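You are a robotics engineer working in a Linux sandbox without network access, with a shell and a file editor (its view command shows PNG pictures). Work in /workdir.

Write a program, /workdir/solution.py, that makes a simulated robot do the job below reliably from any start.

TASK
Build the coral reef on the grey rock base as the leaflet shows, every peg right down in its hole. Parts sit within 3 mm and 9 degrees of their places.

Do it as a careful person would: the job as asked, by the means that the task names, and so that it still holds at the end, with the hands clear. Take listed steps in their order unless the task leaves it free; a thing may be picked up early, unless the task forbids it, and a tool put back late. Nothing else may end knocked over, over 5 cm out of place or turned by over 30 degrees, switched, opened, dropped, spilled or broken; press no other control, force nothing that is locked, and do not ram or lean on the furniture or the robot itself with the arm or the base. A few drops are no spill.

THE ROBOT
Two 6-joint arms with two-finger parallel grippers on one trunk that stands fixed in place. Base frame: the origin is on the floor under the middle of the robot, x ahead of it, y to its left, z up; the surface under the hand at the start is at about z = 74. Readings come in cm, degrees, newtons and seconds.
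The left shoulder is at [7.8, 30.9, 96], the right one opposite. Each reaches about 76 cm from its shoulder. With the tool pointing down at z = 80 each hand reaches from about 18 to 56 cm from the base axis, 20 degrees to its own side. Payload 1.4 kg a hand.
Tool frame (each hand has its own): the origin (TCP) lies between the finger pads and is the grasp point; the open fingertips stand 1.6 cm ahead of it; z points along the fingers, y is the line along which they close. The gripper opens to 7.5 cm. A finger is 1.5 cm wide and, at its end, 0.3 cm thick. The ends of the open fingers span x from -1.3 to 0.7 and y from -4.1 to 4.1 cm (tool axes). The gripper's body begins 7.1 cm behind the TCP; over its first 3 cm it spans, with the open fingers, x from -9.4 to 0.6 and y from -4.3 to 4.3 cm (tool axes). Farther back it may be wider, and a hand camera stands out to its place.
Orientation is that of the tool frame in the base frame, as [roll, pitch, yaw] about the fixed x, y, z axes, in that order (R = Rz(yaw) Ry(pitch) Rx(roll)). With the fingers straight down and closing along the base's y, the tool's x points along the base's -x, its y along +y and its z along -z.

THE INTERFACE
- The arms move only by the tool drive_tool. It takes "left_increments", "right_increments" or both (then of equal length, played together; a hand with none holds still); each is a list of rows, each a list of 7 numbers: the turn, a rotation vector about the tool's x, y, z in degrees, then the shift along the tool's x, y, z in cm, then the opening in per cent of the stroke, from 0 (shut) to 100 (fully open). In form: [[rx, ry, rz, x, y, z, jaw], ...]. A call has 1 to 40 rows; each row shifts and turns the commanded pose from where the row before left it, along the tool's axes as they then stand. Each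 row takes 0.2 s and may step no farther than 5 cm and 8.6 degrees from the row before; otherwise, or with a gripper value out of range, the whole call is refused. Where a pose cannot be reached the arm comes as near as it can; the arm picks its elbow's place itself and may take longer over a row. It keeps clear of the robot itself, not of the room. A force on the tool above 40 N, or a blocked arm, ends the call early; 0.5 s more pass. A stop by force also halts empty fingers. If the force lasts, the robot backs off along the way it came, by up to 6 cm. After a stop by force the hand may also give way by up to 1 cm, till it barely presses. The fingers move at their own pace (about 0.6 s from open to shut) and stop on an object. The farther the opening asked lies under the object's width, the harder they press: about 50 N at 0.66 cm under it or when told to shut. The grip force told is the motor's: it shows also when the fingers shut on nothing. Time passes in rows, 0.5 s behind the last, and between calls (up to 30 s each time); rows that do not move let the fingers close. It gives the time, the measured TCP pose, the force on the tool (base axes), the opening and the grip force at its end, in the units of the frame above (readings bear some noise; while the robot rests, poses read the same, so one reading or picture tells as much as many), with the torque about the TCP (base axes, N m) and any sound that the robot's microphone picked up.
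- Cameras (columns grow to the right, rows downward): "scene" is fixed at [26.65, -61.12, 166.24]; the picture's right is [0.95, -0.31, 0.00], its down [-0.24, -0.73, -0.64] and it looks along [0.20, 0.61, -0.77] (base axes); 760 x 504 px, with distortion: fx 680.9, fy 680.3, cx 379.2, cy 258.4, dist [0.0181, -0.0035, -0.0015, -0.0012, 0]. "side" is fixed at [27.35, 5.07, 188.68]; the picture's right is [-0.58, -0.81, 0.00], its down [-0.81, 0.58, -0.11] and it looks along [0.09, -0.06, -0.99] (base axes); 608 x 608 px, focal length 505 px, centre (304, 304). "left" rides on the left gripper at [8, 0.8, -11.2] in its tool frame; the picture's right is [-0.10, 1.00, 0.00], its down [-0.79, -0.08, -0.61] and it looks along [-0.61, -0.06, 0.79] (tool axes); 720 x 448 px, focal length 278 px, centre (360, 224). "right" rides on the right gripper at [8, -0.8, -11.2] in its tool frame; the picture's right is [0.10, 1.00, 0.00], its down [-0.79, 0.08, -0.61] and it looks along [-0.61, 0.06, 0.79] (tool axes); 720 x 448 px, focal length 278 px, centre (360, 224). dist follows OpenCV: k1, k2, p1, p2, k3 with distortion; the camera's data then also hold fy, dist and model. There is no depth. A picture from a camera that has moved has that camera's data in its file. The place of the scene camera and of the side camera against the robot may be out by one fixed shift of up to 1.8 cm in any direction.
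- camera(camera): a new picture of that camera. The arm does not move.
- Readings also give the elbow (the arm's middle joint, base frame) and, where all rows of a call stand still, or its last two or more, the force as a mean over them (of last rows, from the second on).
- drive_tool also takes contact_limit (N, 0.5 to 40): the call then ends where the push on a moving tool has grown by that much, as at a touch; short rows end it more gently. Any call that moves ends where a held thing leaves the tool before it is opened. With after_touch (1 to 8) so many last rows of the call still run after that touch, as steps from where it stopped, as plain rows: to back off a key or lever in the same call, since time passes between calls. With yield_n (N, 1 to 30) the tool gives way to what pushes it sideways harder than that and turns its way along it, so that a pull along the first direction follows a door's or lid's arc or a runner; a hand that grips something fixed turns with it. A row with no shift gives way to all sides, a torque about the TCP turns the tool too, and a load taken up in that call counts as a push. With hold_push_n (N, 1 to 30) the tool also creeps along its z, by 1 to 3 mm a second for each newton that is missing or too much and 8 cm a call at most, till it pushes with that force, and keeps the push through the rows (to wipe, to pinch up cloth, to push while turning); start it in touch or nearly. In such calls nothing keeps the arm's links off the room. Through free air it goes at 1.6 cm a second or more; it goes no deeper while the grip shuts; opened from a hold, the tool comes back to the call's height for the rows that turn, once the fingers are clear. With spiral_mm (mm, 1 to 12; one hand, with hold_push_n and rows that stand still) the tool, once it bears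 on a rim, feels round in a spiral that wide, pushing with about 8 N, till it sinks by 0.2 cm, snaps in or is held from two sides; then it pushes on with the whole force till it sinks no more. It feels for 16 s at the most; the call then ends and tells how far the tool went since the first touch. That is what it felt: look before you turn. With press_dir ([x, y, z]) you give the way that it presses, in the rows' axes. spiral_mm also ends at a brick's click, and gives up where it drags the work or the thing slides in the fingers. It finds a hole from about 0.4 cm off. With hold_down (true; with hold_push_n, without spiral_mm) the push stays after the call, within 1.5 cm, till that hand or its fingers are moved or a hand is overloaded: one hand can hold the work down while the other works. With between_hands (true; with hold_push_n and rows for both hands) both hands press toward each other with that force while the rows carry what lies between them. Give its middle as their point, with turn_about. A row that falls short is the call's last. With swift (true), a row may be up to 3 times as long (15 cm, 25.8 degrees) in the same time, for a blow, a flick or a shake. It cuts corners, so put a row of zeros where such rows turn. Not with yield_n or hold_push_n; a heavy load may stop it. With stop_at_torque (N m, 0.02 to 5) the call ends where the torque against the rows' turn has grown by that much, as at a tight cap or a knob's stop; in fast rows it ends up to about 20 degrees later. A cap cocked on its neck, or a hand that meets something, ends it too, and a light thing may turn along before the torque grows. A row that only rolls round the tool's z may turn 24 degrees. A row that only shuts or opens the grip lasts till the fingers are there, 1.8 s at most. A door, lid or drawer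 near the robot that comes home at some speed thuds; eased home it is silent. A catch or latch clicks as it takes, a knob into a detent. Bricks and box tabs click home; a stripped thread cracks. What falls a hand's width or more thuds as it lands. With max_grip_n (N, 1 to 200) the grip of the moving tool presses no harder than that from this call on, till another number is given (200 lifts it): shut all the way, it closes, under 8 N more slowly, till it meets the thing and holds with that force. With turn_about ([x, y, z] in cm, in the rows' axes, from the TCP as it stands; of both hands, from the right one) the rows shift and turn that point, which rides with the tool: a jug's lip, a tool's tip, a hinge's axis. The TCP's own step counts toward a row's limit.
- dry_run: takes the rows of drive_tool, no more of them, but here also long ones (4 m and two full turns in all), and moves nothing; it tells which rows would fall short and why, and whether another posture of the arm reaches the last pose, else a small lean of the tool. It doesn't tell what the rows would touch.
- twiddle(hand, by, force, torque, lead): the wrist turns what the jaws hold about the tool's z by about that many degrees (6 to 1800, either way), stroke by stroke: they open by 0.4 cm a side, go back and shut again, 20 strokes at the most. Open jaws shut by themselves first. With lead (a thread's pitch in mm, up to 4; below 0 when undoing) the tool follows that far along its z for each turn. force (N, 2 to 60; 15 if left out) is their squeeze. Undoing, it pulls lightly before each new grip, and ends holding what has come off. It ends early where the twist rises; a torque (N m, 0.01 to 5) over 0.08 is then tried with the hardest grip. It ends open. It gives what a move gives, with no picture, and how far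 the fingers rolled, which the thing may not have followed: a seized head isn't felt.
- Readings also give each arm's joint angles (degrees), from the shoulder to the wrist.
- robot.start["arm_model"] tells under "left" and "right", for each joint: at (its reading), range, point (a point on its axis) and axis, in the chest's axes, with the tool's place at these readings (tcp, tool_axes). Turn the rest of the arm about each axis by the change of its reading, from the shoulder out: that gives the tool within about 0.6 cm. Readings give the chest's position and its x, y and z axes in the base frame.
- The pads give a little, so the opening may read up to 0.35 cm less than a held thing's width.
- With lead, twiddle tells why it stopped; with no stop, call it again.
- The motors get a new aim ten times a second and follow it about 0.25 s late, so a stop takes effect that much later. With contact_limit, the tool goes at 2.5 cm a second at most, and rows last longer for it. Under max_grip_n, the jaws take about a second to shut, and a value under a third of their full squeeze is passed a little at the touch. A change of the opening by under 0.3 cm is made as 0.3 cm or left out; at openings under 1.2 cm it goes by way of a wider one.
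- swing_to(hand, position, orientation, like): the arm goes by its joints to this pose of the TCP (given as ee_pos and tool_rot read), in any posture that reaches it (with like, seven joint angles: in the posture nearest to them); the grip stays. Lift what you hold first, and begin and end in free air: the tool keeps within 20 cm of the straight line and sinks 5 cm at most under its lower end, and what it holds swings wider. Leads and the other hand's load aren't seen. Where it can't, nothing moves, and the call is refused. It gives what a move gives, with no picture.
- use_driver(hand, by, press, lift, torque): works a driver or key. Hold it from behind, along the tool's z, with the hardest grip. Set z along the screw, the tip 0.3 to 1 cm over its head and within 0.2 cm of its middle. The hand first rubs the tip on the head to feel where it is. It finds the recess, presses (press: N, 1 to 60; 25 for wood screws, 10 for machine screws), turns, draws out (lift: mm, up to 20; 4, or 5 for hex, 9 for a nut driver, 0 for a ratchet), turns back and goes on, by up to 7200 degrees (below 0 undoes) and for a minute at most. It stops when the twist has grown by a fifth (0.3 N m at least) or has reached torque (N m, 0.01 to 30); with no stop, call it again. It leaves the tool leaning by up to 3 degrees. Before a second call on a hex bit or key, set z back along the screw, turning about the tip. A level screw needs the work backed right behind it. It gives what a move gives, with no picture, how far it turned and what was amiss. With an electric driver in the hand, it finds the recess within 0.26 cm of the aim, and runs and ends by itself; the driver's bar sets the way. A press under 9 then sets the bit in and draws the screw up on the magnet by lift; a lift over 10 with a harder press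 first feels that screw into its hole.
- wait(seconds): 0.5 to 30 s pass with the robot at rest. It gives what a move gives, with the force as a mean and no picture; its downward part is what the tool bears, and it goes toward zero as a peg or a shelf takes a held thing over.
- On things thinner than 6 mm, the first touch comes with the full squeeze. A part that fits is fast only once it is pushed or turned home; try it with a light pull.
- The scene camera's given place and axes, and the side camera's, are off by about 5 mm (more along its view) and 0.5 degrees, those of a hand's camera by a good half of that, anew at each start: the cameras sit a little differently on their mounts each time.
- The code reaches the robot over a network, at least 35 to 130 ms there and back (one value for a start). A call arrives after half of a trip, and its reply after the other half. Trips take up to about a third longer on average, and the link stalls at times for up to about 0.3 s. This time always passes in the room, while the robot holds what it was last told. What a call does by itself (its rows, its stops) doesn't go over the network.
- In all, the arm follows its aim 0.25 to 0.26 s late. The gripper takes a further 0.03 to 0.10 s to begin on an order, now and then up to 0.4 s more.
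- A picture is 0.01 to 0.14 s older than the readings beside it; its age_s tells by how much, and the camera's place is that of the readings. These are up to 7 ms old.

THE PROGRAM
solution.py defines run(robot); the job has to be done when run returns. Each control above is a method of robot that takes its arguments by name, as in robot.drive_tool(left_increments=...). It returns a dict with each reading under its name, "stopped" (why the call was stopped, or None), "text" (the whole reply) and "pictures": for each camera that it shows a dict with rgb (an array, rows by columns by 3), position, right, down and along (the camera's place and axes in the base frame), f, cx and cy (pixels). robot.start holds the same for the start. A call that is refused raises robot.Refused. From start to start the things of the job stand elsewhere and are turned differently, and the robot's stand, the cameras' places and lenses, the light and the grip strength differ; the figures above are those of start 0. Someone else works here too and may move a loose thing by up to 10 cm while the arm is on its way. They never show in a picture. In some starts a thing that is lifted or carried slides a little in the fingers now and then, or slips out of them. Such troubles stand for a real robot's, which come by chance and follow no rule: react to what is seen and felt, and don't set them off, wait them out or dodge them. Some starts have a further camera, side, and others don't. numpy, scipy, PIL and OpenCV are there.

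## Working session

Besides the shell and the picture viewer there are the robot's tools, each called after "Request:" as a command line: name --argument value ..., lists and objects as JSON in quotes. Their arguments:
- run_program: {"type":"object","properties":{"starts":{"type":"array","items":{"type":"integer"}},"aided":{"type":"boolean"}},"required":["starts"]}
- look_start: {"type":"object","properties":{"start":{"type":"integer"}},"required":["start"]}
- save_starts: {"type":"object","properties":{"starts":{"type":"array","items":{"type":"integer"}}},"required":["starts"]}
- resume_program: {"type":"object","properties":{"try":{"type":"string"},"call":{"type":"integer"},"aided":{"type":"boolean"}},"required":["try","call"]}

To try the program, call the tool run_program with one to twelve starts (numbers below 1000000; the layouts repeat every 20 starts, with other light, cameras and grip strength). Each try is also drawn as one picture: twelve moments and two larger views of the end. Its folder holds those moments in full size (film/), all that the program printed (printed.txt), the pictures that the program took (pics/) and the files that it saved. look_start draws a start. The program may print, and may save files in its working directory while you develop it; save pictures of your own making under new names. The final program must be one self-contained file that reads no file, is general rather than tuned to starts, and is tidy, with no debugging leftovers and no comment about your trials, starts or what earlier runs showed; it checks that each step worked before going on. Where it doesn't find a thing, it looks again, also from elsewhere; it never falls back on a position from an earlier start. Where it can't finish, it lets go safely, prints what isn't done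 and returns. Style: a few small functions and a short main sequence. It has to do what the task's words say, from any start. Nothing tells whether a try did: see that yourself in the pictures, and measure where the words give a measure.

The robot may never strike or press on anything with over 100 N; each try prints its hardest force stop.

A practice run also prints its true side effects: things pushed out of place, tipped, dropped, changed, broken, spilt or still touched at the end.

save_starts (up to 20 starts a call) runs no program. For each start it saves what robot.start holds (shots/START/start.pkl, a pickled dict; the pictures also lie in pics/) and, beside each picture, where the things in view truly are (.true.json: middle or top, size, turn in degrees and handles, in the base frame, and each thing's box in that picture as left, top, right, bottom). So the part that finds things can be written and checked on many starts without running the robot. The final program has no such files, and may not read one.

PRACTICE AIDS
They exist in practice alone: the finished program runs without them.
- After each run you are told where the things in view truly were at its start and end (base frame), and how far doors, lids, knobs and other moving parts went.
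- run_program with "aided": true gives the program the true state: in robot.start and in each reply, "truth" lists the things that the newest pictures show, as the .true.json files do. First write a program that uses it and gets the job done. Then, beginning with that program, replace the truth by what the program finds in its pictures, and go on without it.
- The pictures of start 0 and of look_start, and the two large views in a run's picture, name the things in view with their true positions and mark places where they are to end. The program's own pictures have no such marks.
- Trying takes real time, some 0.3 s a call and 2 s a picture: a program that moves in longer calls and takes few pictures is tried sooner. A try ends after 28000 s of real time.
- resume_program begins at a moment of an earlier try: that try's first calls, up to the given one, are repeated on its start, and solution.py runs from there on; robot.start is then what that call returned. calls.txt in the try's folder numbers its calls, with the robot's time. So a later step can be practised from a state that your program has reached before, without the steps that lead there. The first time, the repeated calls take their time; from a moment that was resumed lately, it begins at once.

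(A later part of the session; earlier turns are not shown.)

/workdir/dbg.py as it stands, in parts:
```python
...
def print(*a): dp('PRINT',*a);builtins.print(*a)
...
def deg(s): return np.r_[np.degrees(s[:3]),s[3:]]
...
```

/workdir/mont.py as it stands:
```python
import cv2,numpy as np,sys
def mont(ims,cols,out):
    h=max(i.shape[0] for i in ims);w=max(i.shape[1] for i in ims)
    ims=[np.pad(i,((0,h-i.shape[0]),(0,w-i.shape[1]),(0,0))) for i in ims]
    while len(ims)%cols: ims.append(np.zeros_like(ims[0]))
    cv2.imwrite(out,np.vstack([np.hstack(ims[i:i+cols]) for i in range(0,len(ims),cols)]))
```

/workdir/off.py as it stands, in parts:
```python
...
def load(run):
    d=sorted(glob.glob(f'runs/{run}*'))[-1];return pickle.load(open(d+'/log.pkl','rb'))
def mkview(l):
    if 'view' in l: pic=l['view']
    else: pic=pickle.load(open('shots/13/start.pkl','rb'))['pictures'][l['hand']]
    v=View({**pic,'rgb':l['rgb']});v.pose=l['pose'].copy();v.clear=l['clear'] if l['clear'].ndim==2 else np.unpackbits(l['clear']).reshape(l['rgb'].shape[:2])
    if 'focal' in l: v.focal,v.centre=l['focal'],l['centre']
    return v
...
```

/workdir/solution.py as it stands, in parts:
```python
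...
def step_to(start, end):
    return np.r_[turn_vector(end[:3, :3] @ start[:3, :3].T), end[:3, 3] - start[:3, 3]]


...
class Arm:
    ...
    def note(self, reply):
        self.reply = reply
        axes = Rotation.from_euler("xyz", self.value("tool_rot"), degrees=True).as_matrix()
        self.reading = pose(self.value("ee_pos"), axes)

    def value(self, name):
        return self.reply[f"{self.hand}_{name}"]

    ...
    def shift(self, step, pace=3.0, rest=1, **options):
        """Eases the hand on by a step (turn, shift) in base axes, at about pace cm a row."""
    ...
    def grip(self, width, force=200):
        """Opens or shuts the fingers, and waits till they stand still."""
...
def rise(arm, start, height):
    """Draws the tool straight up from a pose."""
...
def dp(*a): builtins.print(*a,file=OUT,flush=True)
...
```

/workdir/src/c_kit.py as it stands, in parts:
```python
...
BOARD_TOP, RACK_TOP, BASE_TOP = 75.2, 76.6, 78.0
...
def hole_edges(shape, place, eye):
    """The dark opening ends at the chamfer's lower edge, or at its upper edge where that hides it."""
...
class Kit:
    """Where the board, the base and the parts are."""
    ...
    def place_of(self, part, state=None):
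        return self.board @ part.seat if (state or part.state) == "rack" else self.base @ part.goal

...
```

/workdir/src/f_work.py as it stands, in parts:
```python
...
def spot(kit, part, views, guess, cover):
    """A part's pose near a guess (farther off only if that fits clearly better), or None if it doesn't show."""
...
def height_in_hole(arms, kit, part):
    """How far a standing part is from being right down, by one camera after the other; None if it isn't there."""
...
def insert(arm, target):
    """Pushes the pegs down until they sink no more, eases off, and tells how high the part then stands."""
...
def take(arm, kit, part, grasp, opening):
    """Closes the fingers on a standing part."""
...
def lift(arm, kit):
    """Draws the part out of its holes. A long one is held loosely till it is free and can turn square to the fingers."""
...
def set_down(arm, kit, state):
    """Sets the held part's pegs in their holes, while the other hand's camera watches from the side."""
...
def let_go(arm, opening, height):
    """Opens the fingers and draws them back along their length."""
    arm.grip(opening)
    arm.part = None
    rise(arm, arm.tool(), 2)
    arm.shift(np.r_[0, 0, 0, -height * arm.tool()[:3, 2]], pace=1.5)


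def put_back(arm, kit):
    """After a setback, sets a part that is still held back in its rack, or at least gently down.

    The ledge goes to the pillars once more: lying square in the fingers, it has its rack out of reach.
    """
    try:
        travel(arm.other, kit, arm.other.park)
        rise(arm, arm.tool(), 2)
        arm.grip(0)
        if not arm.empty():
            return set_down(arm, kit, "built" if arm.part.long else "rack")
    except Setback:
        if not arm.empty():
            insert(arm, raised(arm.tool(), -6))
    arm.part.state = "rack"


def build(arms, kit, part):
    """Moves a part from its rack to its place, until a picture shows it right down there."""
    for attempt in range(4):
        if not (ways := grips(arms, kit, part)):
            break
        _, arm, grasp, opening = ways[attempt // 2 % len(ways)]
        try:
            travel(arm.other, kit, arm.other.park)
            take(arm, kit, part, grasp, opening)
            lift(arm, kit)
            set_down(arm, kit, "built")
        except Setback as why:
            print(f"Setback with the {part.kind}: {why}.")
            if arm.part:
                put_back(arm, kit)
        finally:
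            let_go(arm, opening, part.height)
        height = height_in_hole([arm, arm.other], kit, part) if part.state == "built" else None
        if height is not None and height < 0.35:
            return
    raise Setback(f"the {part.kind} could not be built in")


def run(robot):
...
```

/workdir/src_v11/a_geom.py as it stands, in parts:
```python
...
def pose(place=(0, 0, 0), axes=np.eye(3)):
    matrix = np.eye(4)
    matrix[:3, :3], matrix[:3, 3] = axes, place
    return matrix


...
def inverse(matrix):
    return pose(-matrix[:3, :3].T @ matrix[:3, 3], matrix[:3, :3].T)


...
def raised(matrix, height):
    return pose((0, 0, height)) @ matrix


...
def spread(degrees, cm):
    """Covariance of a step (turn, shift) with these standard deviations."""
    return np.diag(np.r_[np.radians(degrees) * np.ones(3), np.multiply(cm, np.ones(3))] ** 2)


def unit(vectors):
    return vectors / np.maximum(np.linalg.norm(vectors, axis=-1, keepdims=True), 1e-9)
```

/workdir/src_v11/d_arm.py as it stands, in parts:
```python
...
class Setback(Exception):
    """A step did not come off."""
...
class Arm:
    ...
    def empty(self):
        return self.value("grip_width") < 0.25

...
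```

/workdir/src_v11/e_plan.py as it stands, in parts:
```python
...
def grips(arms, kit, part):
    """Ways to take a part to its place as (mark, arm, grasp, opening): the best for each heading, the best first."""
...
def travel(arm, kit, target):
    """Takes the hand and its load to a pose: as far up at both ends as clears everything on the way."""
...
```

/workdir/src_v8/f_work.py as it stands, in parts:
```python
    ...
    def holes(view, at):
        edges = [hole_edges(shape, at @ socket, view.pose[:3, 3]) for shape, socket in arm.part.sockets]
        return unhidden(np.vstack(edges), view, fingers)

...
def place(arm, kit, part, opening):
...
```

```bash
cd /workdir && for s in 74 75 26; do echo == $s; grep -E "TRIAL|STEP|SETBACK|STUCK|ledge call" runs/018_start$s/out.txt | cut -c1-200; done
```

```text
== 74
rock ledge call 7 left [-90.  40.  -9.] t 9.3
TRIAL 12 0 ledge0 [63.1, 12.6, 77.2] 1 w 4.71
  STEP hand [ 0.08  0.02 -0.08 -0.01 -0.04  0.06] ledge up 0.00 tilt 1 F [ 3.   0.1 -1.7] w 4.71
  STEP hand [ 0.17 -0.12 -0.25 -0.04 -0.    0.13] ledge up 0.00 tilt 1 F [ 1.3  0.  -1.7] w 4.69
  STEP hand [ 0.45 -0.26 -0.65 -0.14  0.09  0.38] ledge up 0.20 tilt 5 F [-0.8 -0.3 -2.8] w 4.58
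  STEP hand [ 0.67  0.25 -0.31 -0.17  0.14  0.7 ] ledge up 0.60 tilt 7 F [-1.5  1.3 -4. ] w 4.54
rock ledge call 40 left [-90.  40.  -9.] t 44.8
TRIAL 12 0.4 ledge0 [63.1, 12.6, 77.2] 1 w 4.77
  STEP hand [ 0.38  0.6  -0.5  -0.    0.11  0.07] ledge up 0.00 tilt 2 F [-4.1 -0.1 -1.8] w 4.67
  STEP hand [ 0.69  0.82 -0.51 -0.08  0.14  0.38] ledge up 0.10 tilt 5 F [-0.1 -0.4 -2.3] w 4.54
  STEP hand [ 0.58  0.22 -0.38 -0.06  0.18  0.44] ledge up 0.10 tilt 6 F [ 4.9 -0.4 -2. ] w 4.56
  STEP hand [ 0.68  0.37 -0.51 -0.12  0.14  0.48] ledge up 0.20 tilt 6 F [ 0.6 -0.5 -5.7] w 4.56
  STEP hand [ 0.58  0.07 -0.24 -0.11  0.21  0.58] ledge up 0.20 tilt 6 F [ 3.8  0.2 -3.1] w 4.56
  STEP hand [ 0.58  0.06 -0.24 -0.09  0.17  0.65] ledge up 0.30 tilt 7 F [ 6.  -0.6 -4.9] w 4.56
  STEP hand [ 0.14  0.76  1.45 -0.29  0.19  1.65] ledge up 1.40 tilt 8 F [-1.9  0.8 -2.1] w 4.54
rock ledge call 76 left [-90.  40.  -9.] t 76.6
TRIAL 12 -0.3 ledge0 [63.1, 12.6, 77.2] 1 w 4.69
  STEP hand [ 0.09 -0.26 -0.14 -0.03 -0.04  0.12] ledge up 0.00 tilt 1 F [ 6.2  0.2 -1.1] w 4.69
  STEP hand [ 0.18 -0.33 -0.28 -0.05  0.06  0.13] ledge up 0.00 tilt 2 F [ 4.   0.3 -2.7] w 4.65
  STEP hand [ 0.28 -0.26 -0.46 -0.09  0.07  0.33] ledge up 0.10 tilt 4 F [ 4.8  0.1 -3.2] w 4.6
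  STEP hand [ 0.39  0.04 -0.43 -0.21  0.01  0.48] ledge up 0.20 tilt 5 F [ 4.3  0.7 -3.5] w 4.56
  STEP hand [ 0.4   0.18 -0.26 -0.16  0.11  0.7 ] ledge up 0.40 tilt 6 F [ 5.3 -0.4 -3.9] w 4.54
  STEP hand [ 0.61  0.17  0.14 -0.23  0.18  1.08] ledge up 0.70 tilt 9 F [ 6.2 -1.5 -3.7] w 4.52
rock ledge call 112 left [-90.  40.  -9.] t 109.5
TRIAL 20 0.4 ledge0 [63.1, 12.6, 77.2] 1 w 4.71
  STEP hand [ 0.44  0.72 -0.17 -0.01  0.05  0.02] ledge up 0.00 tilt 1 F [-3.4 -0.3 -1. ] w 4.65
  STEP hand [ 0.43  0.43 -0.31  0.01  0.03  0.1 ] ledge up 0.00 tilt 1 F [ 2.6 -0.6 -1.1] w 4.65
  STEP hand [ 0.52 -0.09 -0.35 -0.02  0.02  0.18] ledge up 0.00 tilt 2 F [ 4.9 -1.1 -4. ] w 4.65
  STEP hand [ 0.71  0.06 -0.6  -0.1   0.15  0.33] ledge up 0.20 tilt 4 F [ 1.  -0.6 -4.4] w 4.54
  STEP hand [ 0.71 -0.01 -0.74 -0.13  0.05  0.44] ledge up 0.20 tilt 5 F [ 1.5 -1.  -4.9] w 4.54
  STEP hand [ 0.53 -0.18  0.02 -0.12  0.24  0.72] ledge up 0.50 tilt 7 F [ 2.3  0.8 -3.4] w 4.52
  STUCK {'name': 'rock ledge', 'centre': [63.3, 12.8, 77.8], 'size': [16.8, 4.4, 3.3], 'yaw': -87.0, 'tilt': 5, 'foot_top_z': [75.4, 80.2]}
== 75
rock ledge call 7 left [-90.  45. -12.] t 8.0
TRIAL 12 0 ledge0 [64.7, 11.9, 77.2] 1 w 4.97
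  STEP hand [ 0.   -0.12  0.1   0.09  0.11  0.12] ledge up 0.00 tilt 1 F [-2.2 -1.1 -1.1] w 4.97
  STEP hand [ 0.62  0.09 -0.23 -0.08  0.05  0.36] ledge up 0.10 tilt 5 F [-4.3  0.8 -1.7] w 4.8
  STEP hand [ 0.62  0.02 -0.16 -0.04  0.09  0.46] ledge up 0.10 tilt 5 F [ 1.8 -0.3 -1.7] w 4.8
  STEP hand [ 0.64  0.23 -0.07 -0.05  0.16  0.54] ledge up 0.20 tilt 6 F [-5.5 -0.9 -2.6] w 4.78
  STEP hand [ 0.69  0.44  0.22 -0.17  0.16  0.82] ledge up 0.40 tilt 9 F [ 1.2  0.2 -1.6] w 4.72
  STEP hand [ 0.7   0.51  0.35 -0.2   0.19  1.05] ledge up 0.60 tilt 11 F [-0.1 -0.3 -4.3] w 4.65
rock ledge call 42 left [-90.  45. -12.] t 43.7
TRIAL 12 0.4 ledge0 [64.6, 11.9, 77.2] 1 w 4.9
  STEP hand [ 0.25  0.58 -0.03  0.08  0.09  0.01] ledge up 0.00 tilt 1 F [-7.2  0.7 -2.5] w 4.88
  STEP hand [ 0.43  0.49 -0.28  0.05  0.1   0.18] ledge up 0.10 tilt 2 F [-3.2  0.1 -2.3] w 4.83
  STEP hand [ 0.42  0.35 -0.33  0.06  0.01  0.27] ledge up 0.10 tilt 3 F [-2.4  0.1 -3.7] w 4.83
  STEP hand [ 0.42  0.42 -0.3   0.08  0.14  0.23] ledge up 0.10 tilt 3 F [-6.5  0.2 -4.1] w 4.83
  STEP hand [ 0.6  -0.02 -0.1   0.09  0.2   0.31] ledge up 0.10 tilt 3 F [-1.  -1.1 -3.5] w 4.8
  STEP hand [ 0.75  0.32  0.05 -0.07  0.09  0.55] ledge up 0.20 tilt 5 F [-1.6  0.6 -3.7] w 4.8
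  STEP hand [ 0.68  0.69  0.3  -0.16  0.21  0.84] ledge up 0.40 tilt 9 F [-1.2  0.2 -5.3] w 4.7
  STEP hand [ 0.2   0.65  0.7  -0.04  0.24  1.66] ledge up 1.10 tilt 10 F [ 3.1  0.2 -3.9] w 4.6
  STUCK {'name': 'rock ledge', 'centre': [65.0, 12.0, 77.8], 'size': [16.8, 4.4, 3.3], 'yaw': -87.0, 'tilt': 5, 'foot_top_z': [75.4, 80.2]}
== 26
rock ledge call 6 left [-90.  40. -12.] t 7.3
TRIAL 12 0 ledge0 [63.7, 12.7, 77.2] 1 w 4.89
  STEP hand [ 0.02 -0.07 -0.29 -0.03  0.01  0.09] ledge up 0.00 tilt 2 F [-0.6 -0.9 -1.3] w 4.86
  STEP hand [ 0.02 -0.08 -0.3  -0.01  0.08  0.24] ledge up 0.00 tilt 3 F [ 3.1 -1.   0.3] w 4.83
  STEP hand [ 0.22  0.3  -0.34 -0.22  0.09  0.49] ledge up 0.20 tilt 7 F [-3.   0.6 -2.2] w 4.71
  STEP hand [ 0.42  0.6  -0.4  -0.27  0.14  0.72] ledge up 0.40 tilt 9 F [-4.   0.  -2.6] w 4.65
  STEP hand [ 0.52  0.37 -0.2  -0.28  0.08  0.94] ledge up 0.60 tilt 10 F [-3.9  0.6 -2.2] w 4.62
rock ledge call 41 left [-90.  40. -12.] t 42.1
TRIAL 12 0.4 ledge0 [63.7, 12.7, 77.2] 1 w 4.89
  STEP hand [ 0.36  0.89 -0.09 -0.02 -0.    0.13] ledge up 0.00 tilt 2 F [-3.7  0.2 -1. ] w 4.83
  STEP hand [ 0.36  0.82 -0.23  0.01  0.05  0.2 ] ledge up 0.00 tilt 2 F [ 4.  -1.3 -1.7] w 4.8
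  STEP hand [ 0.26  0.29 -0.17  0.01  0.09  0.27] ledge up 0.00 tilt 2 F [ 2.7 -1.1 -3.4] w 4.8
  STEP hand [ 0.45 -0.16 -0.48 -0.18  0.12  0.54] ledge up 0.20 tilt 8 F [ 4.1 -1.  -2.8] w 4.65
  STEP hand [ 0.76  0.66  0.   -0.25  0.12  0.76] ledge up 0.40 tilt 10 F [-1.3 -0.5 -4.7] w 4.65
  STEP hand [ 0.66  0.44  0.1  -0.21  0.23  0.81] ledge up 0.40 tilt 10 F [ 0.8 -1.  -5.3] w 4.65
  STEP hand [ 0.66  0.28  0.03 -0.26  0.12  0.88] ledge up 0.40 tilt 10 F [ 3.6 -0.8 -5.1] w 4.65
  STEP hand [ 0.45 -0.26  0.71 -0.04  0.12  1.98] ledge up 1.20 tilt 12 F [ 0.4 -0.3 -4.2] w 4.47
  STUCK {'name': 'rock ledge', 'centre': [64.2, 12.8, 77.8], 'size': [16.8, 4.4, 3.3], 'yaw': -85.0, 'tilt': 5, 'foot_top_z': [75.4, 80.2]}
```

```bash
cd /workdir && sed -n '329,342p' runs/017_start74/calls.txt | cut -c1-220; cat > exp10.py <<'E'


class Bare(Arm):
    def __init__(s,robot):
        s.robot,s.hand,s.jaw=robot,'left',0.0
        s.note(robot.wait(seconds=0.5))
    def tool(s): return s.reading
def ledge(robot):
    return [t for t in robot.camera(camera='left')['truth'] if t['name']=='rock ledge'][0]
def run(robot):
    arm=Bare(robot);start=arm.tool();t0=ledge(robot);f0=np.array(arm.value('force'))
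    def tell():
        t=ledge(robot)
        builtins.print('hand',deg(step_to(start,arm.tool()))[3:],'up %.1f'%(t['centre'][2]-t0['centre'][2]),'tilt',t['tilt'],'Fz %.1f'%(arm.value('force')[2]-f0[2]),'w',arm.value('grip_width'))
    try: STRAT(arm,start,tell)
    except Setback as why: builtins.print(why)
    tell()
def orig(arm,start,tell):
    rise(arm,start,1);tell();rise(arm,start,1.7);tell();arm.grip(0,force=25);rise(arm,start,3.5);arm.grip(0)
E
echo 'STRAT=orig' > st.py; cat src/[a-z]_*.py dbg.py exp10.py st.py > solution.py
```

```text
329 405.2 s drive_tool
330 406.2 s drive_tool
331 407.2 s drive_tool
332 409.3 s drive_tool
333 410.5 s drive_tool
334 411.6 s wait
335 411.7 s camera
336 413.5 s drive_tool
337 414.8 s drive_tool
338 416.1 s drive_tool
339 417.4 s drive_tool
340 418.6 s drive_tool
341 419.8 s drive_tool
342 421.4 s drive_tool
```

Request:
resume_program --try "017_start74" --call 335 --aided true

```text
start 74: the program ran to its end; ended at 423 s after 12 calls; force stops 0; side effects: reef ledge is still touched; picture: runs/019_start74/film.png
truly, at the start (base frame, cm): rock base middle [48.9, 12.6, 76.6], turned -90.0 degrees; cup coral middle [52.4, 40.0, 77.6], turned -60.0 degrees; tube sponge middle [52.3, 47.0, 79.0], turned -105.0 degrees; tube sponge middle [52.9, -21.9, 79.0], turned -90.0 degrees; staghorn coral middle [43.9, 40.0, 79.1], turned -65.0 degrees; staghorn coral middle [52.8, -15.0, 79.1], turned -75.0 degrees; sea fan middle [44.3, -15.0, 79.1], turned -80.0 degrees; brain coral middle [43.9, 33.0, 77.9], turned -90.0 degrees; sea urchin middle [43.8, 47.0, 77.7], turned -110.0 degrees; sea anemone middle [44.3, -8.0, 77.8], turned -115.0 degrees; plate coral middle [44.4, -22.0, 78.0],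 turned -70.0 degrees; rock pillar middle [52.4, 33.0, 78.1], turned -75.0 degrees; rock pillar middle [52.8, -7.9, 78.1], turned -120.0 degrees; rock ledge middle [63.1, 12.6, 77.1], turned -90.0 degrees; reef ware board middle [55.6, 12.6, 75.3], turned -90.0 degrees
truly, at the end (base frame, cm): rock base middle [48.9, 12.6, 76.6], turned -90.0 degrees; cup coral middle [52.1, 12.5, 79.0], turned -90.0 degrees; tube sponge middle [51.3, 24.3, 80.4], turned -90.0 degrees; tube sponge middle [51.4, 0.8, 80.4], turned -93.0 degrees; staghorn coral middle [43.9, 40.0, 79.1], turned -65.0 degrees; staghorn coral middle [52.8, -15.0, 79.1], turned -75.0 degrees; sea fan middle [44.3, -15.0, 79.1], turned -80.0 degrees; brain coral middle [44.0, 33.0, 77.9], turned -90.0 degrees; sea urchin middle [43.8, 47.0, 77.7], turned -110.0 degrees; sea anemone middle [44.3, -8.0, 77.8], turned -115.0 degrees; plate coral middle [44.4, -22.0, 78.0], turned -70.0 degrees; rock pillar middle [52.1, 18.0, 79.5], turned -89.0 degrees; rock pillar middle [52.2, 7.1, 79.5], turned -90.0 degrees; rock ledge middle [62.7, 12.5, 79.4], turned -85.0 degrees; reef ware board middle [55.6, 12.6, 75.3], turned -90.0 degrees; coral reef leaflet middle [84.8, 4.9, 87.3], turned -87.0 degrees
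hand [-0.55  0.19  1.6 ] up 0.6 tilt 5 Fz -0.1 w 4.6
hand [-0.55  0.19  1.6 ] up 0.6 tilt 5 Fz -0.1 w 4.6
hand [-0.4   0.28  3.27] up 2.2 tilt 5 Fz -3.4 w 4.48
```

```bash
cd /workdir && cat > st.py <<'E'
def STRAT(arm,start,tell):
    for i in range(9):
        arm.shift(np.r_[0,0,0,0,0,0.5],pace=0.4,rest=0);tell()
        if step_to(start,arm.tool())[5]>1.5: break
E
cat src/[a-z]_*.py dbg.py exp10.py st.py > solution.py
```

```text
(no output)
```

Request:
resume_program --try "017_start74" --call 335 --aided true

```text
start 74: the program ran to its end; ended at 424 s after 18 calls; force stops 0; side effects: none; picture: runs/020_start74/film.png
truly, at the start (base frame, cm): rock base middle [48.9, 12.6, 76.6], turned -90.0 degrees; cup coral middle [52.4, 40.0, 77.6], turned -60.0 degrees; tube sponge middle [52.3, 47.0, 79.0], turned -105.0 degrees; tube sponge middle [52.9, -21.9, 79.0], turned -90.0 degrees; staghorn coral middle [43.9, 40.0, 79.1], turned -65.0 degrees; staghorn coral middle [52.8, -15.0, 79.1], turned -75.0 degrees; sea fan middle [44.3, -15.0, 79.1], turned -80.0 degrees; brain coral middle [43.9, 33.0, 77.9], turned -90.0 degrees; sea urchin middle [43.8, 47.0, 77.7], turned -110.0 degrees; sea anemone middle [44.3, -8.0, 77.8], turned -115.0 degrees; plate coral middle [44.4, -22.0, 78.0], turned -70.0 degrees; rock pillar middle [52.4, 33.0, 78.1], turned -75.0 degrees; rock pillar middle [52.8, -7.9, 78.1], turned -120.0 degrees; rock ledge middle [63.1, 12.6, 77.1], turned -90.0 degrees; reef ware board middle [55.6, 12.6, 75.3], turned -90.0 degrees
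truly, at the end (base frame, cm): rock base middle [48.9, 12.6, 76.6], turned -90.0 degrees; cup coral middle [52.1, 12.5, 79.0], turned -90.0 degrees; tube sponge middle [51.3, 24.3, 80.4], turned -90.0 degrees; tube sponge middle [51.4, 0.8, 80.4], turned -93.0 degrees; staghorn coral middle [43.9, 40.0, 79.1], turned -65.0 degrees; staghorn coral middle [52.8, -15.0, 79.1], turned -75.0 degrees; sea fan middle [44.3, -15.0, 79.1], turned -80.0 degrees; brain coral middle [43.9, 33.0, 77.9], turned -90.0 degrees; sea urchin middle [43.8, 47.0, 77.7], turned -110.0 degrees; sea anemone middle [44.3, -8.0, 77.8], turned -115.0 degrees; plate coral middle [44.4, -22.0, 78.0], turned -70.0 degrees; rock pillar middle [52.1, 18.0, 79.5], turned -89.0 degrees; rock pillar middle [52.2, 7.1, 79.5], turned -90.0 degrees; rock ledge middle [63.1, 12.7, 77.1], turned -90.0 degrees; reef ware board middle [55.6, 12.6, 75.3], turned -90.0 degrees; coral reef leaflet middle [84.8, 4.9, 87.3], turned -87.0 degrees
hand [0.   0.05 0.06] up 0.0 tilt 2 Fz -1.0 w 4.71
hand [0.02 0.12 0.2 ] up 0.1 tilt 3 Fz -0.2 w 4.64
hand [-0.04  0.07  0.24] up 0.1 tilt 3 Fz -1.4 w 4.64
hand [-0.09  0.11  0.37] up 0.1 tilt 5 Fz -4.4 w 4.58
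hand [-0.13 -0.03  0.78] up 0.5 tilt 7 Fz -4.8 w 4.54
hand [-0.1   0.22  1.05] up 0.8 tilt 9 Fz -3.9 w 4.52
hand [-0.12  0.28  1.44] up 1.2 tilt 11 Fz -5.4 w 4.5
stopped in row 2 (left hand): the held thing left the tool; the commanded pose is now the measured one
hand [0.02 0.16 3.93] up -0.1 tilt 0 Fz -1.0 w 1.39
```

```bash
cd /workdir && cat > st.py <<'E'
def STRAT(arm,start,tell):
    arm.grip(0,force=25);tell()
    for i in range(9):
        arm.shift(np.r_[0,0,0,0,0,0.5],pace=0.4,rest=0);tell()
        if step_to(start,arm.tool())[5]>1.5: break
E
cat src/[a-z]_*.py dbg.py exp10.py st.py > solution.py
```

```text
(no output)
```

Request:
resume_program --try "017_start74" --call 335 --aided true

```text
start 74: the program ran to its end; ended at 424 s after 19 calls; force stops 0; side effects: reef ledge is still touched; picture: runs/021_start74/film.png
truly, at the start (base frame, cm): rock base middle [48.9, 12.6, 76.6], turned -90.0 degrees; cup coral middle [52.4, 40.0, 77.6], turned -60.0 degrees; tube sponge middle [52.3, 47.0, 79.0], turned -105.0 degrees; tube sponge middle [52.9, -21.9, 79.0], turned -90.0 degrees; staghorn coral middle [43.9, 40.0, 79.1], turned -65.0 degrees; staghorn coral middle [52.8, -15.0, 79.1], turned -75.0 degrees; sea fan middle [44.3, -15.0, 79.1], turned -80.0 degrees; brain coral middle [43.9, 33.0, 77.9], turned -90.0 degrees; sea urchin middle [43.8, 47.0, 77.7], turned -110.0 degrees; sea anemone middle [44.3, -8.0, 77.8], turned -115.0 degrees; plate coral middle [44.4, -22.0, 78.0], turned -70.0 degrees; rock pillar middle [52.4, 33.0, 78.1], turned -75.0 degrees; rock pillar middle [52.8, -7.9, 78.1], turned -120.0 degrees; rock ledge middle [63.1, 12.6, 77.1], turned -90.0 degrees; reef ware board middle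 [55.6, 12.6, 75.3], turned -90.0 degrees
truly, at the end (base frame, cm): rock base middle [48.9, 12.6, 76.6], turned -90.0 degrees; cup coral middle [52.1, 12.5, 79.0], turned -90.0 degrees; tube sponge middle [51.3, 24.3, 80.4], turned -90.0 degrees; tube sponge middle [51.4, 0.8, 80.4], turned -93.0 degrees; staghorn coral middle [43.9, 40.0, 79.1], turned -65.0 degrees; staghorn coral middle [52.8, -15.0, 79.1], turned -75.0 degrees; sea fan middle [44.3, -15.0, 79.1], turned -80.0 degrees; brain coral middle [43.9, 33.0, 77.9], turned -90.0 degrees; sea urchin middle [43.8, 47.0, 77.7], turned -110.0 degrees; sea anemone middle [44.3, -8.0, 77.8], turned -115.0 degrees; plate coral middle [44.4, -22.0, 78.0], turned -70.0 degrees; rock pillar middle [52.1, 18.0, 79.5], turned -89.0 degrees; rock pillar middle [52.2, 7.1, 79.5], turned -90.0 degrees; rock ledge middle [63.1, 12.6, 77.1], turned -90.0 degrees; reef ware board middle [55.6, 12.6, 75.3], turned -90.0 degrees; coral reef leaflet middle [84.8, 4.9, 87.3], turned -87.0 degrees
hand [-0.01 -0.03  0.02] up 0.0 tilt 1 Fz 0.4 w 4.71
hand [-0.02  0.05  0.04] up 0.0 tilt 3 Fz -2.3 w 4.64
hand [-0.04  0.08  0.12] up 0.1 tilt 5 Fz -2.7 w 4.54
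hand [-0.06  0.11  0.17] up 0.1 tilt 5 Fz -4.7 w 4.54
hand [-0.03  0.16  0.24] up 0.1 tilt 5 Fz -5.0 w 4.52
hand [-0.1   0.11  0.52] up 0.6 tilt 7 Fz -3.8 w 4.52
hand [-0.03  0.16  1.12] up 1.0 tilt 7 Fz -4.1 w 4.5
hand [-0.07  0.19  2.11] up -0.1 tilt 0 Fz -2.9 w 4.46
hand [-0.07  0.19  2.11] up -0.1 tilt 0 Fz -2.9 w 4.46
```

```bash
cd /workdir
cat off.py; cat exp8.py; ls runs/017_start70
```

```text
import glob
exec(''.join(open(f).read() for f in sorted(glob.glob('src/[a-z]_*.py'))))
import pickle,time,types
from mont import mont
np.set_printoptions(precision=2,suppress=True,linewidth=220)
def deg(s): return np.r_[np.degrees(s[:3]),s[3:]]
def draw(v,edges,k=1,box=None):
    x0,y0,x1,y1=box or (0,0,v.rgb.shape[1],v.rgb.shape[0])
    im=cv2.resize(np.ascontiguousarray(v.rgb[y0:y1,x0:x1,::-1]),None,fx=k,fy=k,interpolation=cv2.INTER_CUBIC)
    for p in v.pixels(edges[:,:3]): cv2.circle(im,tuple(((p+.5-[x0,y0])*k*4).astype(int).tolist()),4,(0,255,0),-1,shift=2)
    return np.ascontiguousarray(im[::-1,::-1])
def load(run):
    d=sorted(glob.glob(f'runs/{run}*'))[-1];return pickle.load(open(d+'/log.pkl','rb'))
def mkview(l):
    if 'view' in l: pic=l['view']
    else: pic=pickle.load(open('shots/13/start.pkl','rb'))['pictures'][l['hand']]
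    v=View({**pic,'rgb':l['rgb']});v.pose=l['pose'].copy();v.clear=l['clear'] if l['clear'].ndim==2 else np.unpackbits(l['clear']).reshape(l['rgb'].shape[:2])
    if 'focal' in l: v.focal,v.centre=l['focal'],l['centre']
    return v
def crop(v,P,half=4.5,n=300):
    eye=v.pose[:3,3];z=unit(P-eye);x=unit(np.cross(z,UP));y=np.cross(z,x)
    g=np.linspace(-half,half,n);pts=P+g[None,:,None]*x+g[:,None,None]*y
    return cv2.remap(v.rgb[:,:,::-1].copy(),v.pixels(pts).astype(np.float32),None,cv2.INTER_CUBIC)
# no side camera; the first four insertions of some parts are aimed beside the hole
_ins=insert;N={}
def insert(arm,t):
    k=KIT[0].parts.index(arm.part);N[k]=N.get(k,0)+1
    if k in BAD and N[k]<=4:
        t=pose((0,.75,0))@t;follow(arm,t,(1.5,1.45,1.4))
    return _ins(arm,t)
_r2=run
def run(robot):
    global BAD
    BAD=[(0,5,8),(2,6,11),(3,7,12),()][int(robot.start['left_ee_pos'][0]*100)%4];dp('BAD',BAD)
    robot.start['pictures'].pop('side',None)
    _r2(robot)
calls.txt
film
film.png
log.pkl
out.txt
pics
printed.txt
solution.py
```

```bash
cd /workdir && cat > t51.py <<'E'
exec(open('off.py').read())
# false positives: part assumed standing at its goal while the hole is empty (views from the hand hovering there, the held part removed is impossible -> use the build/take views of neighbours)
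n=fp=0
for run in ['017_start70','017_start65','017_start66','015_start45']:
    L=load(run)
    for i,l in enumerate(L):
        if l.get('tag')!='build' or not l['located']: continue
        v=mkview(l);v.other_arm=l['others'][0][4]
        kit=Kit(l['board']);kit.base=l['base']
        for p,s in zip(kit.parts,l['states']): p.state=s
        for k,p in enumerate(kit.parts):
            if p.state!='rack': continue
            if p.goal[2,3]>BASE_TOP and kit.parts[5 if k!=5 else 2].state!='built': continue
            p.state='built';place=kit.place_of(p)
            if np.linalg.norm(v.pose[:2,3]-place[:2,3])<22:
                f=spot(kit,p,[v],place,spread(1,(.07,.07,.2)));n+=1
                if f is not None: fp+=1;print(run,i,p.kind,deg(step_to(place,f)))
            p.state='rack'
print(n,fp)
E
python t51.py | tail -30
```

```text
017_start70 28 rock ledge [-2.71  0.5  -2.66 -0.17  0.12 -2.14]
017_start70 55 staghorn coral [-0.04  0.72  0.08  0.02 -0.02  0.22]
017_start65 10 rock pillar [-0.92  1.49  0.01  0.13  0.07  1.17]
017_start65 28 rock ledge [-2.25 -0.05 -2.62 -0.17  0.12 -2.15]
017_start65 55 staghorn coral [ 0.03 -0.04  0.03 -0.04 -0.    0.11]
015_start45 28 rock ledge [-2.57  0.33 -4.11 -0.07  0.04 -2.16]
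156 6
```

```bash
cd /workdir && python - <<'E'
p='src/f_work.py';s=open(p).read()
a=s.index('def put_back');b=s.index('def run(robot)')
new='''def put_back(arm, kit):
    """After a setback, sets a part that is still held back in its rack, or at least gently down.

    The ledge goes to the pillars once more: lying square in the fingers, it has its rack out of reach.
    A part that is lost is looked for next in the nearer of its two places.
    """
    part = arm.part
    try:
        travel(arm.other, kit, arm.other.park)
        rise(arm, arm.tool(), 2)
        arm.grip(0)
        if not arm.empty():
            return set_down(arm, kit, "built" if part.long else "rack")
    except Setback:
        if not arm.empty():
            insert(arm, raised(arm.tool(), -6))
    part.state = min(("rack", "built"), key=lambda at: np.hypot(*(kit.place_of(part, at) - arm.tool())[:2, 3]))


def build(arms, kit, part):
    """Moves a part from its rack to its place, until a picture shows it right down there."""
    for attempt in range(4):
        if not (ways := grips(arms, kit, part)):
            break
        _, arm, grasp, opening = ways[attempt // 2 % len(ways)]
        try:
            travel(arm.other, kit, arm.other.park)
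            take(arm, kit, part, grasp, opening)
            lift(arm, kit)
            set_down(arm, kit, "built")
        except Setback as why:
            print(f"Setback with the {part.kind}: {why}.")
            if arm.part:
                put_back(arm, kit)
            continue
        finally:
            let_go(arm, opening, part.height)
        height = height_in_hole([arm, arm.other], kit, part)
        if height is not None and -0.6 < height < 0.35:
            return
    raise Setback(f"the {part.kind} could not be built in")


'''
open(p,'w').write(s[:a]+new+s[b:])
E
awk 'length>120{print FILENAME": "FNR": "$0}' src/*.py; grep -h "spot build" runs/01[357]_start*/out.txt | python -c "
import sys,re,numpy as np
z=[float(re.findall(r'-?\d+\.\d*',l.split('[')[1])[5]) for l in sys.stdin if 'True' in l]
print(len(z),np.sort(z)[:5],np.sort(z)[-12:])"
```

```text
src/c_kit.py: 125:         edges = [hole_edges(shape, socket, local) for shape, socket in self.sockets if unit(local - socket[:3, 3])[2] > 0.12]
src/d_arm.py: 143:             self.errors = self.errors + gain @ (step_to(tool, view.pose @ inverse(self.mount)) - step_to(tool, self.tool()))
src/e_plan.py: 82:     for bearing, far, high, aside, tilt in product(range(-105, 106, 15), (24, 27, 31), (9, 13), (-35, -20, 20, 35), (22, 36)):
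src/f_work.py: 150:     """Draws the part out of its holes. A long one is held loosely till it is free and can turn square to the fingers."""
416 [-0.16 -0.16 -0.14 -0.12 -0.11] [0.18 0.18 0.18 0.19 0.19 0.19 0.25 0.25 0.27 0.64 1.06 1.07]
```

```bash
cd /workdir && python - <<'E'
def sub(p,a,b):
    s=open(p).read();assert a in s,(p,a);open(p,'w').write(s.replace(a,b))
sub('src/c_kit.py','''        edges = [hole_edges(shape, socket, local) for shape, socket in self.sockets if unit(local - socket[:3, 3])[2] > 0.12]
''','''        edges = [hole_edges(shape, socket, local) for shape, socket in self.sockets
                 if unit(local - socket[:3, 3])[2] > 0.12]
''')
sub('src/d_arm.py','''            self.errors = self.errors + gain @ (step_to(tool, view.pose @ inverse(self.mount)) - step_to(tool, self.tool()))
''','''            missing = step_to(tool, view.pose @ inverse(self.mount)) - step_to(tool, self.tool())
            self.errors = self.errors + gain @ missing
''')
sub('src/e_plan.py','''    for bearing, far, high, aside, tilt in product(range(-105, 106, 15), (24, 27, 31), (9, 13), (-35, -20, 20, 35), (22, 36)):
''','''    choices = product(range(-105, 106, 15), (24, 27, 31), (9, 13), (-35, -20, 20, 35), (22, 36))
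    for bearing, far, high, aside, tilt in choices:
''')
sub('src/f_work.py','''"""Draws the part out of its holes. A long one is held loosely till it is free and can turn square to the fingers."""''','''"""Draws the part out of its holes. A long one is held loosely till it is free to turn square to the fingers."""''')
sub('src/f_work.py','-0.6 < height < 0.35','abs(height) < 0.35')
E
awk 'length>120{print FILENAME": "FNR": "$0}' src/*.py; head -c 600 src/a_geom.py; grep -h -B12 -A3 "spot build" runs/01[357]_start*/out.txt | grep -E "spot build.* (0\.64|1\.06|1\.07) *\]" ; grep -l -E "spot build.* (0\.64|1\.06|1\.07) *\]" runs/01[357]_start*/out.txt
cat > exp11.py <<'E'


# some parts are let fall over their holes, just before the insertion or just after the lift
_ins=insert;_lift=lift;DONE=set()
def lose(arm):
    dp('LOSE',arm.part.kind);w=arm.value('grip_width');arm.grip(w+1.6);rise(arm,arm.tool(),arm.part.height);arm.jaw=0
    raise Setback('the held thing left the tool')
def insert(arm,t):
    k=KIT[0].parts.index(arm.part)
    if k in BAD and k not in DONE: DONE.add(k);lose(arm)
    return _ins(arm,t)
def lift(arm,kit):
    k=KIT[0].parts.index(arm.part)
    if k in BAD2 and -k not in DONE: DONE.add(-k);rise(arm,arm.tool(),0.9);lose(arm)
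    return _lift(arm,kit)
_r2=run
def run(robot):
    global BAD,BAD2
    BAD,BAD2=[((1,5,9),(3,)),((3,5,7),(1,)),((2,6,10),(4,))][int(robot.start['left_ee_pos'][0]*100)%3];dp('BAD',BAD,BAD2)
    _r2(robot)
E
sh mk.sh exp11.py; python -c "import ast;ast.parse(open('solution.py').read())"
```

```text
from itertools import product

import cv2
import numpy as np
from scipy.optimize import least_squares
from scipy.spatial import cKDTree
from scipy.spatial.distance import cdist
from scipy.spatial.transform import Rotation

UP = np.array([0.0, 0.0, 1.0])


# ---------------------------------------------------------------- poses (cm, 4 x 4 matrices)

def turn(vector):
    return Rotation.from_rotvec(vector).as_matrix()


def turn_vector(matrix):
    return Rotation.from_matrix(matrix[:3, :3]).as_rotvec()


def pose(place=(0, 0, 0), axes=np.eye(3)):
    matrix = np.eye(4)
    matrix[:3, :3], matr    spot build cup_coral 1 True 15 0.47 [ 0.2   0.32  0.02  0.19 -0.06  1.06] 
    spot build cup_coral 1 True 15 0.47 [ 0.41  0.4   0.04  0.19 -0.06  1.07] 
    spot build rock_ledge 1 True 35 0.62 [-5.47  1.71  6.18  0.57  0.08  0.64] FAR1 
runs/013_start25/out.txt
runs/013_start58/out.txt
runs/015_start40/out.txt
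```

```bash
cd /workdir && for s in 25 58; do awk '/cup coral call/{p=1} /rock pillar call/{p=0} p' runs/013_start$s/out.txt | grep -E "call|down -?[01]|spot (build|take)" | cut -c1-140; done
python - <<'E'
p='/workdir/src/a_geom.py';s=open(p).read()
doc='''"""Builds the coral reef: moves the thirteen parts from their racks to the rock base, in the leaflet's order.

The base is found by the pattern of its holes. The arms' readings are too coarse for the pegs, so each hand's camera
locates its hand by the holes and racks in view, and both cameras measure how a held part lies before it is set down.
"""
'''
open(p,'w').write(doc+s)
E
sh mk.sh exp11.py
```

```text
cup coral call 13 left [-30.  20.   0.] t 15.5
    spot take cup_coral 1 True 26 0.81 [-0.    0.15  0.   -0.05  0.02  0.11] 
    spot take cup_coral 1 True 31 0.97 [-0.07  0.16  0.11 -0.09  0.02  0.16] 
   down 0.05 61 F [-1.1, -0.4, 1.8] w 2.55 off [-0.4   0.16 -0.01  0.01  0.02  0.08]
    spot build cup_coral 1 True 15 0.47 [ 0.2   0.32  0.02  0.19 -0.06  1.06] 
cup coral call 14 left [-30.  20.   0.] t 16.7
    spot take cup_coral 1 True 29 0.91 [ 0.28  0.57  0.35 -0.03  0.01  0.09] 
    spot take cup_coral 1 True 25 0.78 [ 0.66  0.4  -0.17  0.04 -0.04  0.07] 
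   down 0.02 65 F [-1.1, -1.0, 1.7] w 2.61 off [-0.23 -0.33 -0.27  0.07  0.09  0.04]
    spot build cup_coral 1 True 15 0.47 [ 0.41  0.4   0.04  0.19 -0.06  1.07] 
```

Request:
run_program --starts '[76,77,78,79]'

```text
start 76: the program ran to its end; ended at 1285 s after 1067 calls; force stops 0; side effects: none; picture: runs/022_start76/film.png
truly, at the start (base frame, cm): rock base middle [50.3, 12.2, 76.6], turned -90.0 degrees; cup coral middle [53.9, 39.6, 77.6], turned -60.0 degrees; tube sponge middle [53.9, 46.6, 79.0], turned -105.0 degrees; tube sponge middle [54.1, -22.4, 79.0], turned -90.0 degrees; staghorn coral middle [45.4, 39.6, 79.1], turned -65.0 degrees; staghorn coral middle [54.1, -15.4, 79.1], turned -75.0 degrees; sea fan middle [45.6, -15.4, 79.1], turned -80.0 degrees; brain coral middle [45.4, 32.6, 77.9], turned -90.0 degrees; sea urchin middle [45.4, 46.6, 77.7], turned -110.0 degrees; sea anemone middle [45.6, -8.4, 77.8], turned -115.0 degrees; plate coral middle [45.7, -22.4, 78.0], turned -70.0 degrees; rock pillar middle [53.9, 32.6, 78.1], turned -75.0 degrees; rock pillar middle [54.1, -8.4, 78.1], turned -120.0 degrees; rock ledge middle [64.5, 12.2, 77.1], turned -90.0 degrees
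truly, at the end (base frame, cm): rock base middle [50.4, 12.2, 76.6], turned -90.0 degrees; cup coral middle [53.5, 12.1, 79.0], turned -89.0 degrees; tube sponge middle [52.7, 23.9, 80.4], turned -90.0 degrees; tube sponge middle [52.8, 0.4, 80.4], turned -89.0 degrees; staghorn coral middle [53.6, 18.0, 86.9], turned -89.0 degrees; staghorn coral middle [53.7, 6.0, 86.9], turned -90.0 degrees; sea fan middle [53.7, 12.1, 86.9], turned -90.0 degrees; brain coral middle [46.5, 21.4, 79.3], turned -90.0 degrees; sea urchin middle [45.8, 15.2, 79.1], turned -90.0 degrees; sea anemone middle [45.9, 9.0, 79.2], turned -88.0 degrees; plate coral middle [46.6, 2.8, 79.4], turned -91.0 degrees; rock pillar middle [53.6, 17.6, 79.5], turned -90.0 degrees; rock pillar middle [53.6, 6.6, 79.5], turned -90.0 degrees; rock ledge middle [53.6, 12.1, 82.7], turned -90.0 degrees; reef ware board middle [57.0, 12.1, 75.3], turned -90.0 degrees
Setback with the rock pillar: the held thing left the tool.
Setback with the tube sponge: the held thing left the tool.
Setback with the sea fan: the held thing left the tool.
Setback with the brain coral: the held thing left the tool.
The reef is built.

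start 77: the program ran to its end; ended at 1213 s after 994 calls; force stops 0; side effects: none; picture: runs/022_start77/film.png
truly, at the start (base frame, cm): rock base middle [50.8, 13.0, 76.6], turned -90.0 degrees; cup coral middle [54.5, 40.5, 77.6], turned -60.0 degrees; tube sponge middle [54.5, 47.5, 79.0], turned -105.0 degrees; tube sponge middle [54.5, -21.5, 79.0], turned -90.0 degrees; staghorn coral middle [46.0, 40.5, 79.1], turned -65.0 degrees; staghorn coral middle [54.5, -14.5, 79.1], turned -75.0 degrees; sea fan middle [46.0, -14.5, 79.1], turned -80.0 degrees; brain coral middle [46.0, 33.5, 77.9], turned -90.0 degrees; sea urchin middle [46.0, 47.5, 77.7], turned -110.0 degrees; sea anemone middle [46.0, -7.5, 77.8], turned -115.0 degrees; plate coral middle [46.0, -21.5, 78.0], turned -70.0 degrees; rock pillar middle [54.5, 33.5, 78.1], turned -75.0 degrees; rock pillar middle [54.5, -7.5, 78.1], turned -120.0 degrees; rock ledge middle [65.0, 13.0, 77.1], turned -90.0 degrees; reef ware board middle [57.5, 13.0, 75.3], turned -90.0 degrees
truly, at the end (base frame, cm): rock base middle [50.8, 13.0, 76.6], turned -90.0 degrees; cup coral middle [54.0, 13.0, 79.0], turned -88.0 degrees; tube sponge middle [53.2, 24.8, 80.4], turned -91.0 degrees; tube sponge middle [53.3, 1.2, 80.4], turned -93.0 degrees; staghorn coral middle [54.0, 19.0, 86.9], turned -88.0 degrees; staghorn coral middle [54.1, 7.0, 86.9], turned -90.0 degrees; sea fan middle [54.1, 13.0, 86.9], turned -89.0 degrees; brain coral middle [47.1, 22.3, 79.3], turned -91.0 degrees; sea urchin middle [46.3, 16.1, 79.1], turned -89.0 degrees; sea anemone middle [46.3, 9.9, 79.2], turned -89.0 degrees; plate coral middle [47.0, 3.7, 79.4], turned -91.0 degrees;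 rock pillar middle [54.0, 18.5, 79.5], turned -90.0 degrees; rock pillar middle [54.1, 7.5, 79.5], turned -90.0 degrees; rock ledge middle [54.1, 13.0, 82.7], turned -89.0 degrees; reef ware board middle [57.5, 13.0, 75.3], turned -90.0 degrees
Setback with the rock pillar: the held thing left the tool.
Setback with the tube sponge: the held thing left the tool.
Setback with the rock ledge: the held thing left the tool.
Setback with the staghorn coral: the held thing left the tool.
The reef is built.

start 78: the program ran to its end; ended at 333 s after 266 calls; force stops 0; side effects: none; picture: runs/022_start78/film.png
truly, at the start (base frame, cm): rock base middle [50.8, 13.0, 76.6], turned -90.0 degrees; cup coral middle [54.5, 40.5, 77.6], turned -60.0 degrees; tube sponge middle [54.5, 47.5, 79.0], turned -105.0 degrees; tube sponge middle [54.5, -21.5, 79.0], turned -90.0 degrees; staghorn coral middle [46.0, 40.5, 79.1], turned -65.0 degrees; staghorn coral middle [54.5, -14.5, 79.1], turned -75.0 degrees; sea fan middle [46.0, -14.5, 79.1], turned -80.0 degrees; brain coral middle [46.0, 33.5, 77.9], turned -90.0 degrees; sea urchin middle [46.0, 47.5, 77.7], turned -110.0 degrees; sea anemone middle [46.0, -7.5, 77.8], turned -115.0 degrees; plate coral middle [46.0, -21.5, 78.0], turned -70.0 degrees; rock pillar middle [54.5, 33.5, 78.1], turned -75.0 degrees; rock pillar middle [54.5, -7.5, 78.1], turned -120.0 degrees; rock ledge middle [65.0, 13.0, 77.1], turned -90.0 degrees
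truly, at the end (base frame, cm): rock base middle [50.8, 13.0, 76.6], turned -90.0 degrees; cup coral middle [54.0, 13.0, 79.0], turned -90.0 degrees; tube sponge middle [54.5, 47.5, 79.0], turned -105.0 degrees; tube sponge middle [54.5, -21.5, 79.0], turned -90.0 degrees; staghorn coral middle [46.0, 40.5, 79.1], turned -65.0 degrees; staghorn coral middle [54.5, -14.5, 79.1], turned -75.0 degrees; sea fan middle [46.0, -14.5, 79.1], turned -80.0 degrees; brain coral middle [46.0, 33.5, 77.9], turned -90.0 degrees; sea urchin middle [46.0, 47.5, 77.7], turned -110.0 degrees; sea anemone middle [46.0, -7.5, 77.8], turned -115.0 degrees; plate coral middle [46.0, -21.5, 78.0], turned -70.0 degrees; rock pillar middle [54.0, 18.5, 79.5], turned -90.0 degrees; rock pillar middle [59.8, 8.8, 79.1], turned -82.0 degrees; rock ledge middle [65.0, 13.0, 77.1], turned -90.0 degrees; reef ware board middle [57.5, 13.0, 75.3], turned -90.0 degrees; coral reef leaflet middle [85.2, 13.0, 87.3], turned -90.0 degrees
Setback with the rock pillar: the held thing left the tool.
Setback with the rock pillar: it is not to be seen where it should stand.
Setback with the rock pillar: it is not to be seen where it should stand.
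Setback with the rock pillar: it is not to be seen where it should stand.
Stopped: the rock pillar could not be built in.
Not built in: rock pillar, tube sponge, tube sponge, rock ledge, sea fan, staghorn coral, staghorn coral, sea urchin, brain coral, sea anemone, plate coral.

start 79: the program ran to its end; ended at 1168 s after 993 calls; force stops 0; side effects: none; picture: runs/022_start79/film.png
truly, at the start (base frame, cm): rock base middle [50.8, 13.0, 76.6], turned -90.0 degrees; cup coral middle [54.5, 40.5, 77.6], turned -60.0 degrees; tube sponge middle [54.5, 47.5, 79.0], turned -105.0 degrees; tube sponge middle [54.5, -21.5, 79.0], turned -90.0 degrees; staghorn coral middle [46.0, 40.5, 79.1], turned -65.0 degrees; staghorn coral middle [54.5, -14.5, 79.1], turned -75.0 degrees; sea fan middle [46.0, -14.5, 79.1], turned -80.0 degrees; brain coral middle [46.0, 33.5, 77.9], turned -90.0 degrees; sea urchin middle [46.0, 47.5, 77.7], turned -110.0 degrees; sea anemone middle [46.0, -7.5, 77.8], turned -115.0 degrees; plate coral middle [46.0, -21.5, 78.0], turned -70.0 degrees; rock pillar middle [54.5, 33.5, 78.1], turned -75.0 degrees; rock pillar middle [54.5, -7.5, 78.1], turned -120.0 degrees; rock ledge middle [65.0, 13.0, 77.1], turned -90.0 degrees
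truly, at the end (base frame, cm): rock base middle [50.8, 13.1, 76.6], turned -90.0 degrees; cup coral middle [54.0, 13.0, 79.0], turned -90.0 degrees; tube sponge middle [53.3, 24.8, 80.4], turned -91.0 degrees; tube sponge middle [53.2, 1.2, 80.4], turned -91.0 degrees; staghorn coral middle [54.1, 19.0, 86.9], turned -89.0 degrees; staghorn coral middle [54.1, 7.0, 86.9], turned -90.0 degrees; sea fan middle [54.1, 13.0, 86.9], turned -91.0 degrees; brain coral middle [47.1, 22.3, 79.3], turned -90.0 degrees; sea urchin middle [46.3, 16.1, 79.1], turned -90.0 degrees; sea anemone middle [46.3, 9.9, 79.2], turned -89.0 degrees; plate coral middle [47.0, 3.7, 79.4], turned -90.0 degrees; rock pillar middle [54.1, 18.5, 79.5], turned -90.0 degrees; rock pillar middle [54.1, 7.5, 79.5], turned -90.0 degrees; rock ledge middle [54.1, 13.0, 82.7], turned -90.0 degrees; reef ware board middle [57.5, 13.0, 75.3], turned -90.0 degrees
Setback with the rock pillar: the held thing left the tool.
Setback with the tube sponge: the held thing left the tool.
Setback with the rock ledge: the held thing left the tool.
Setback with the sea urchin: the held thing left the tool.
The reef is built.
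```

```bash
cd /workdir
cat > t52.py <<'E'
exec(open('off.py').read())
import sys
# the check after building, on all logged pictures
bad=0;n=0
for d in sorted(glob.glob('runs/01[357]_start*')+glob.glob('runs/022_start*')):
    L=pickle.load(open(d+'/log.pkl','rb'))
    for i,l in enumerate(L):
        if l.get('tag')!='build': continue
        v=mkview(l);v.other_arm=l['others'][0][4]
        kit=Kit(l['board']);kit.base=l['base']
        for p,s in zip(kit.parts,l['states']): p.state=s
        p=[p for p in kit.parts if p.state=='built']
        if not p: continue
        p=p[-1];place=kit.place_of(p);n+=1
        f=spot(kit,p,[v],place,spread(1,(.07,.07,.2))) if l['located'] else None
        if f is None or abs(f[2,3]-place[2,3])>0.24: print(d,i,l['hand'],p.kind,l['located'],None if f is None else deg(step_to(place,f)))
print(n)
E
python t52.py; diff <(sed -n '/^def spot/,/^def measure/p' src_v9/f_work.py) <(sed -n '/^def spot/,/^def measure/p' src/f_work.py)
```

```text
runs/013_start27 46 right tube sponge True [-0.06  0.06 -0.01  0.03  0.03  0.25]
runs/013_start27 55 right tube sponge True [-0.02  0.14  0.01  0.04  0.    0.25]
runs/015_start40 59 left rock ledge True [-5.47  1.71  6.18  0.57  0.08  0.64]
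runs/015_start40 77 left sea fan True None
458
6c6,8
<     near, far = (fit(views, edges, guess, widened * cover) for widened in (1, 7))
---
>     slides = (0, 1.2) if part.state == "held" else (0,)
>     near = fit(views, edges, guess, cover)
>     far = max((fit(views, edges, raised(guess, -slide), 7 * cover) for slide in slides), key=lambda result: result[2])
```

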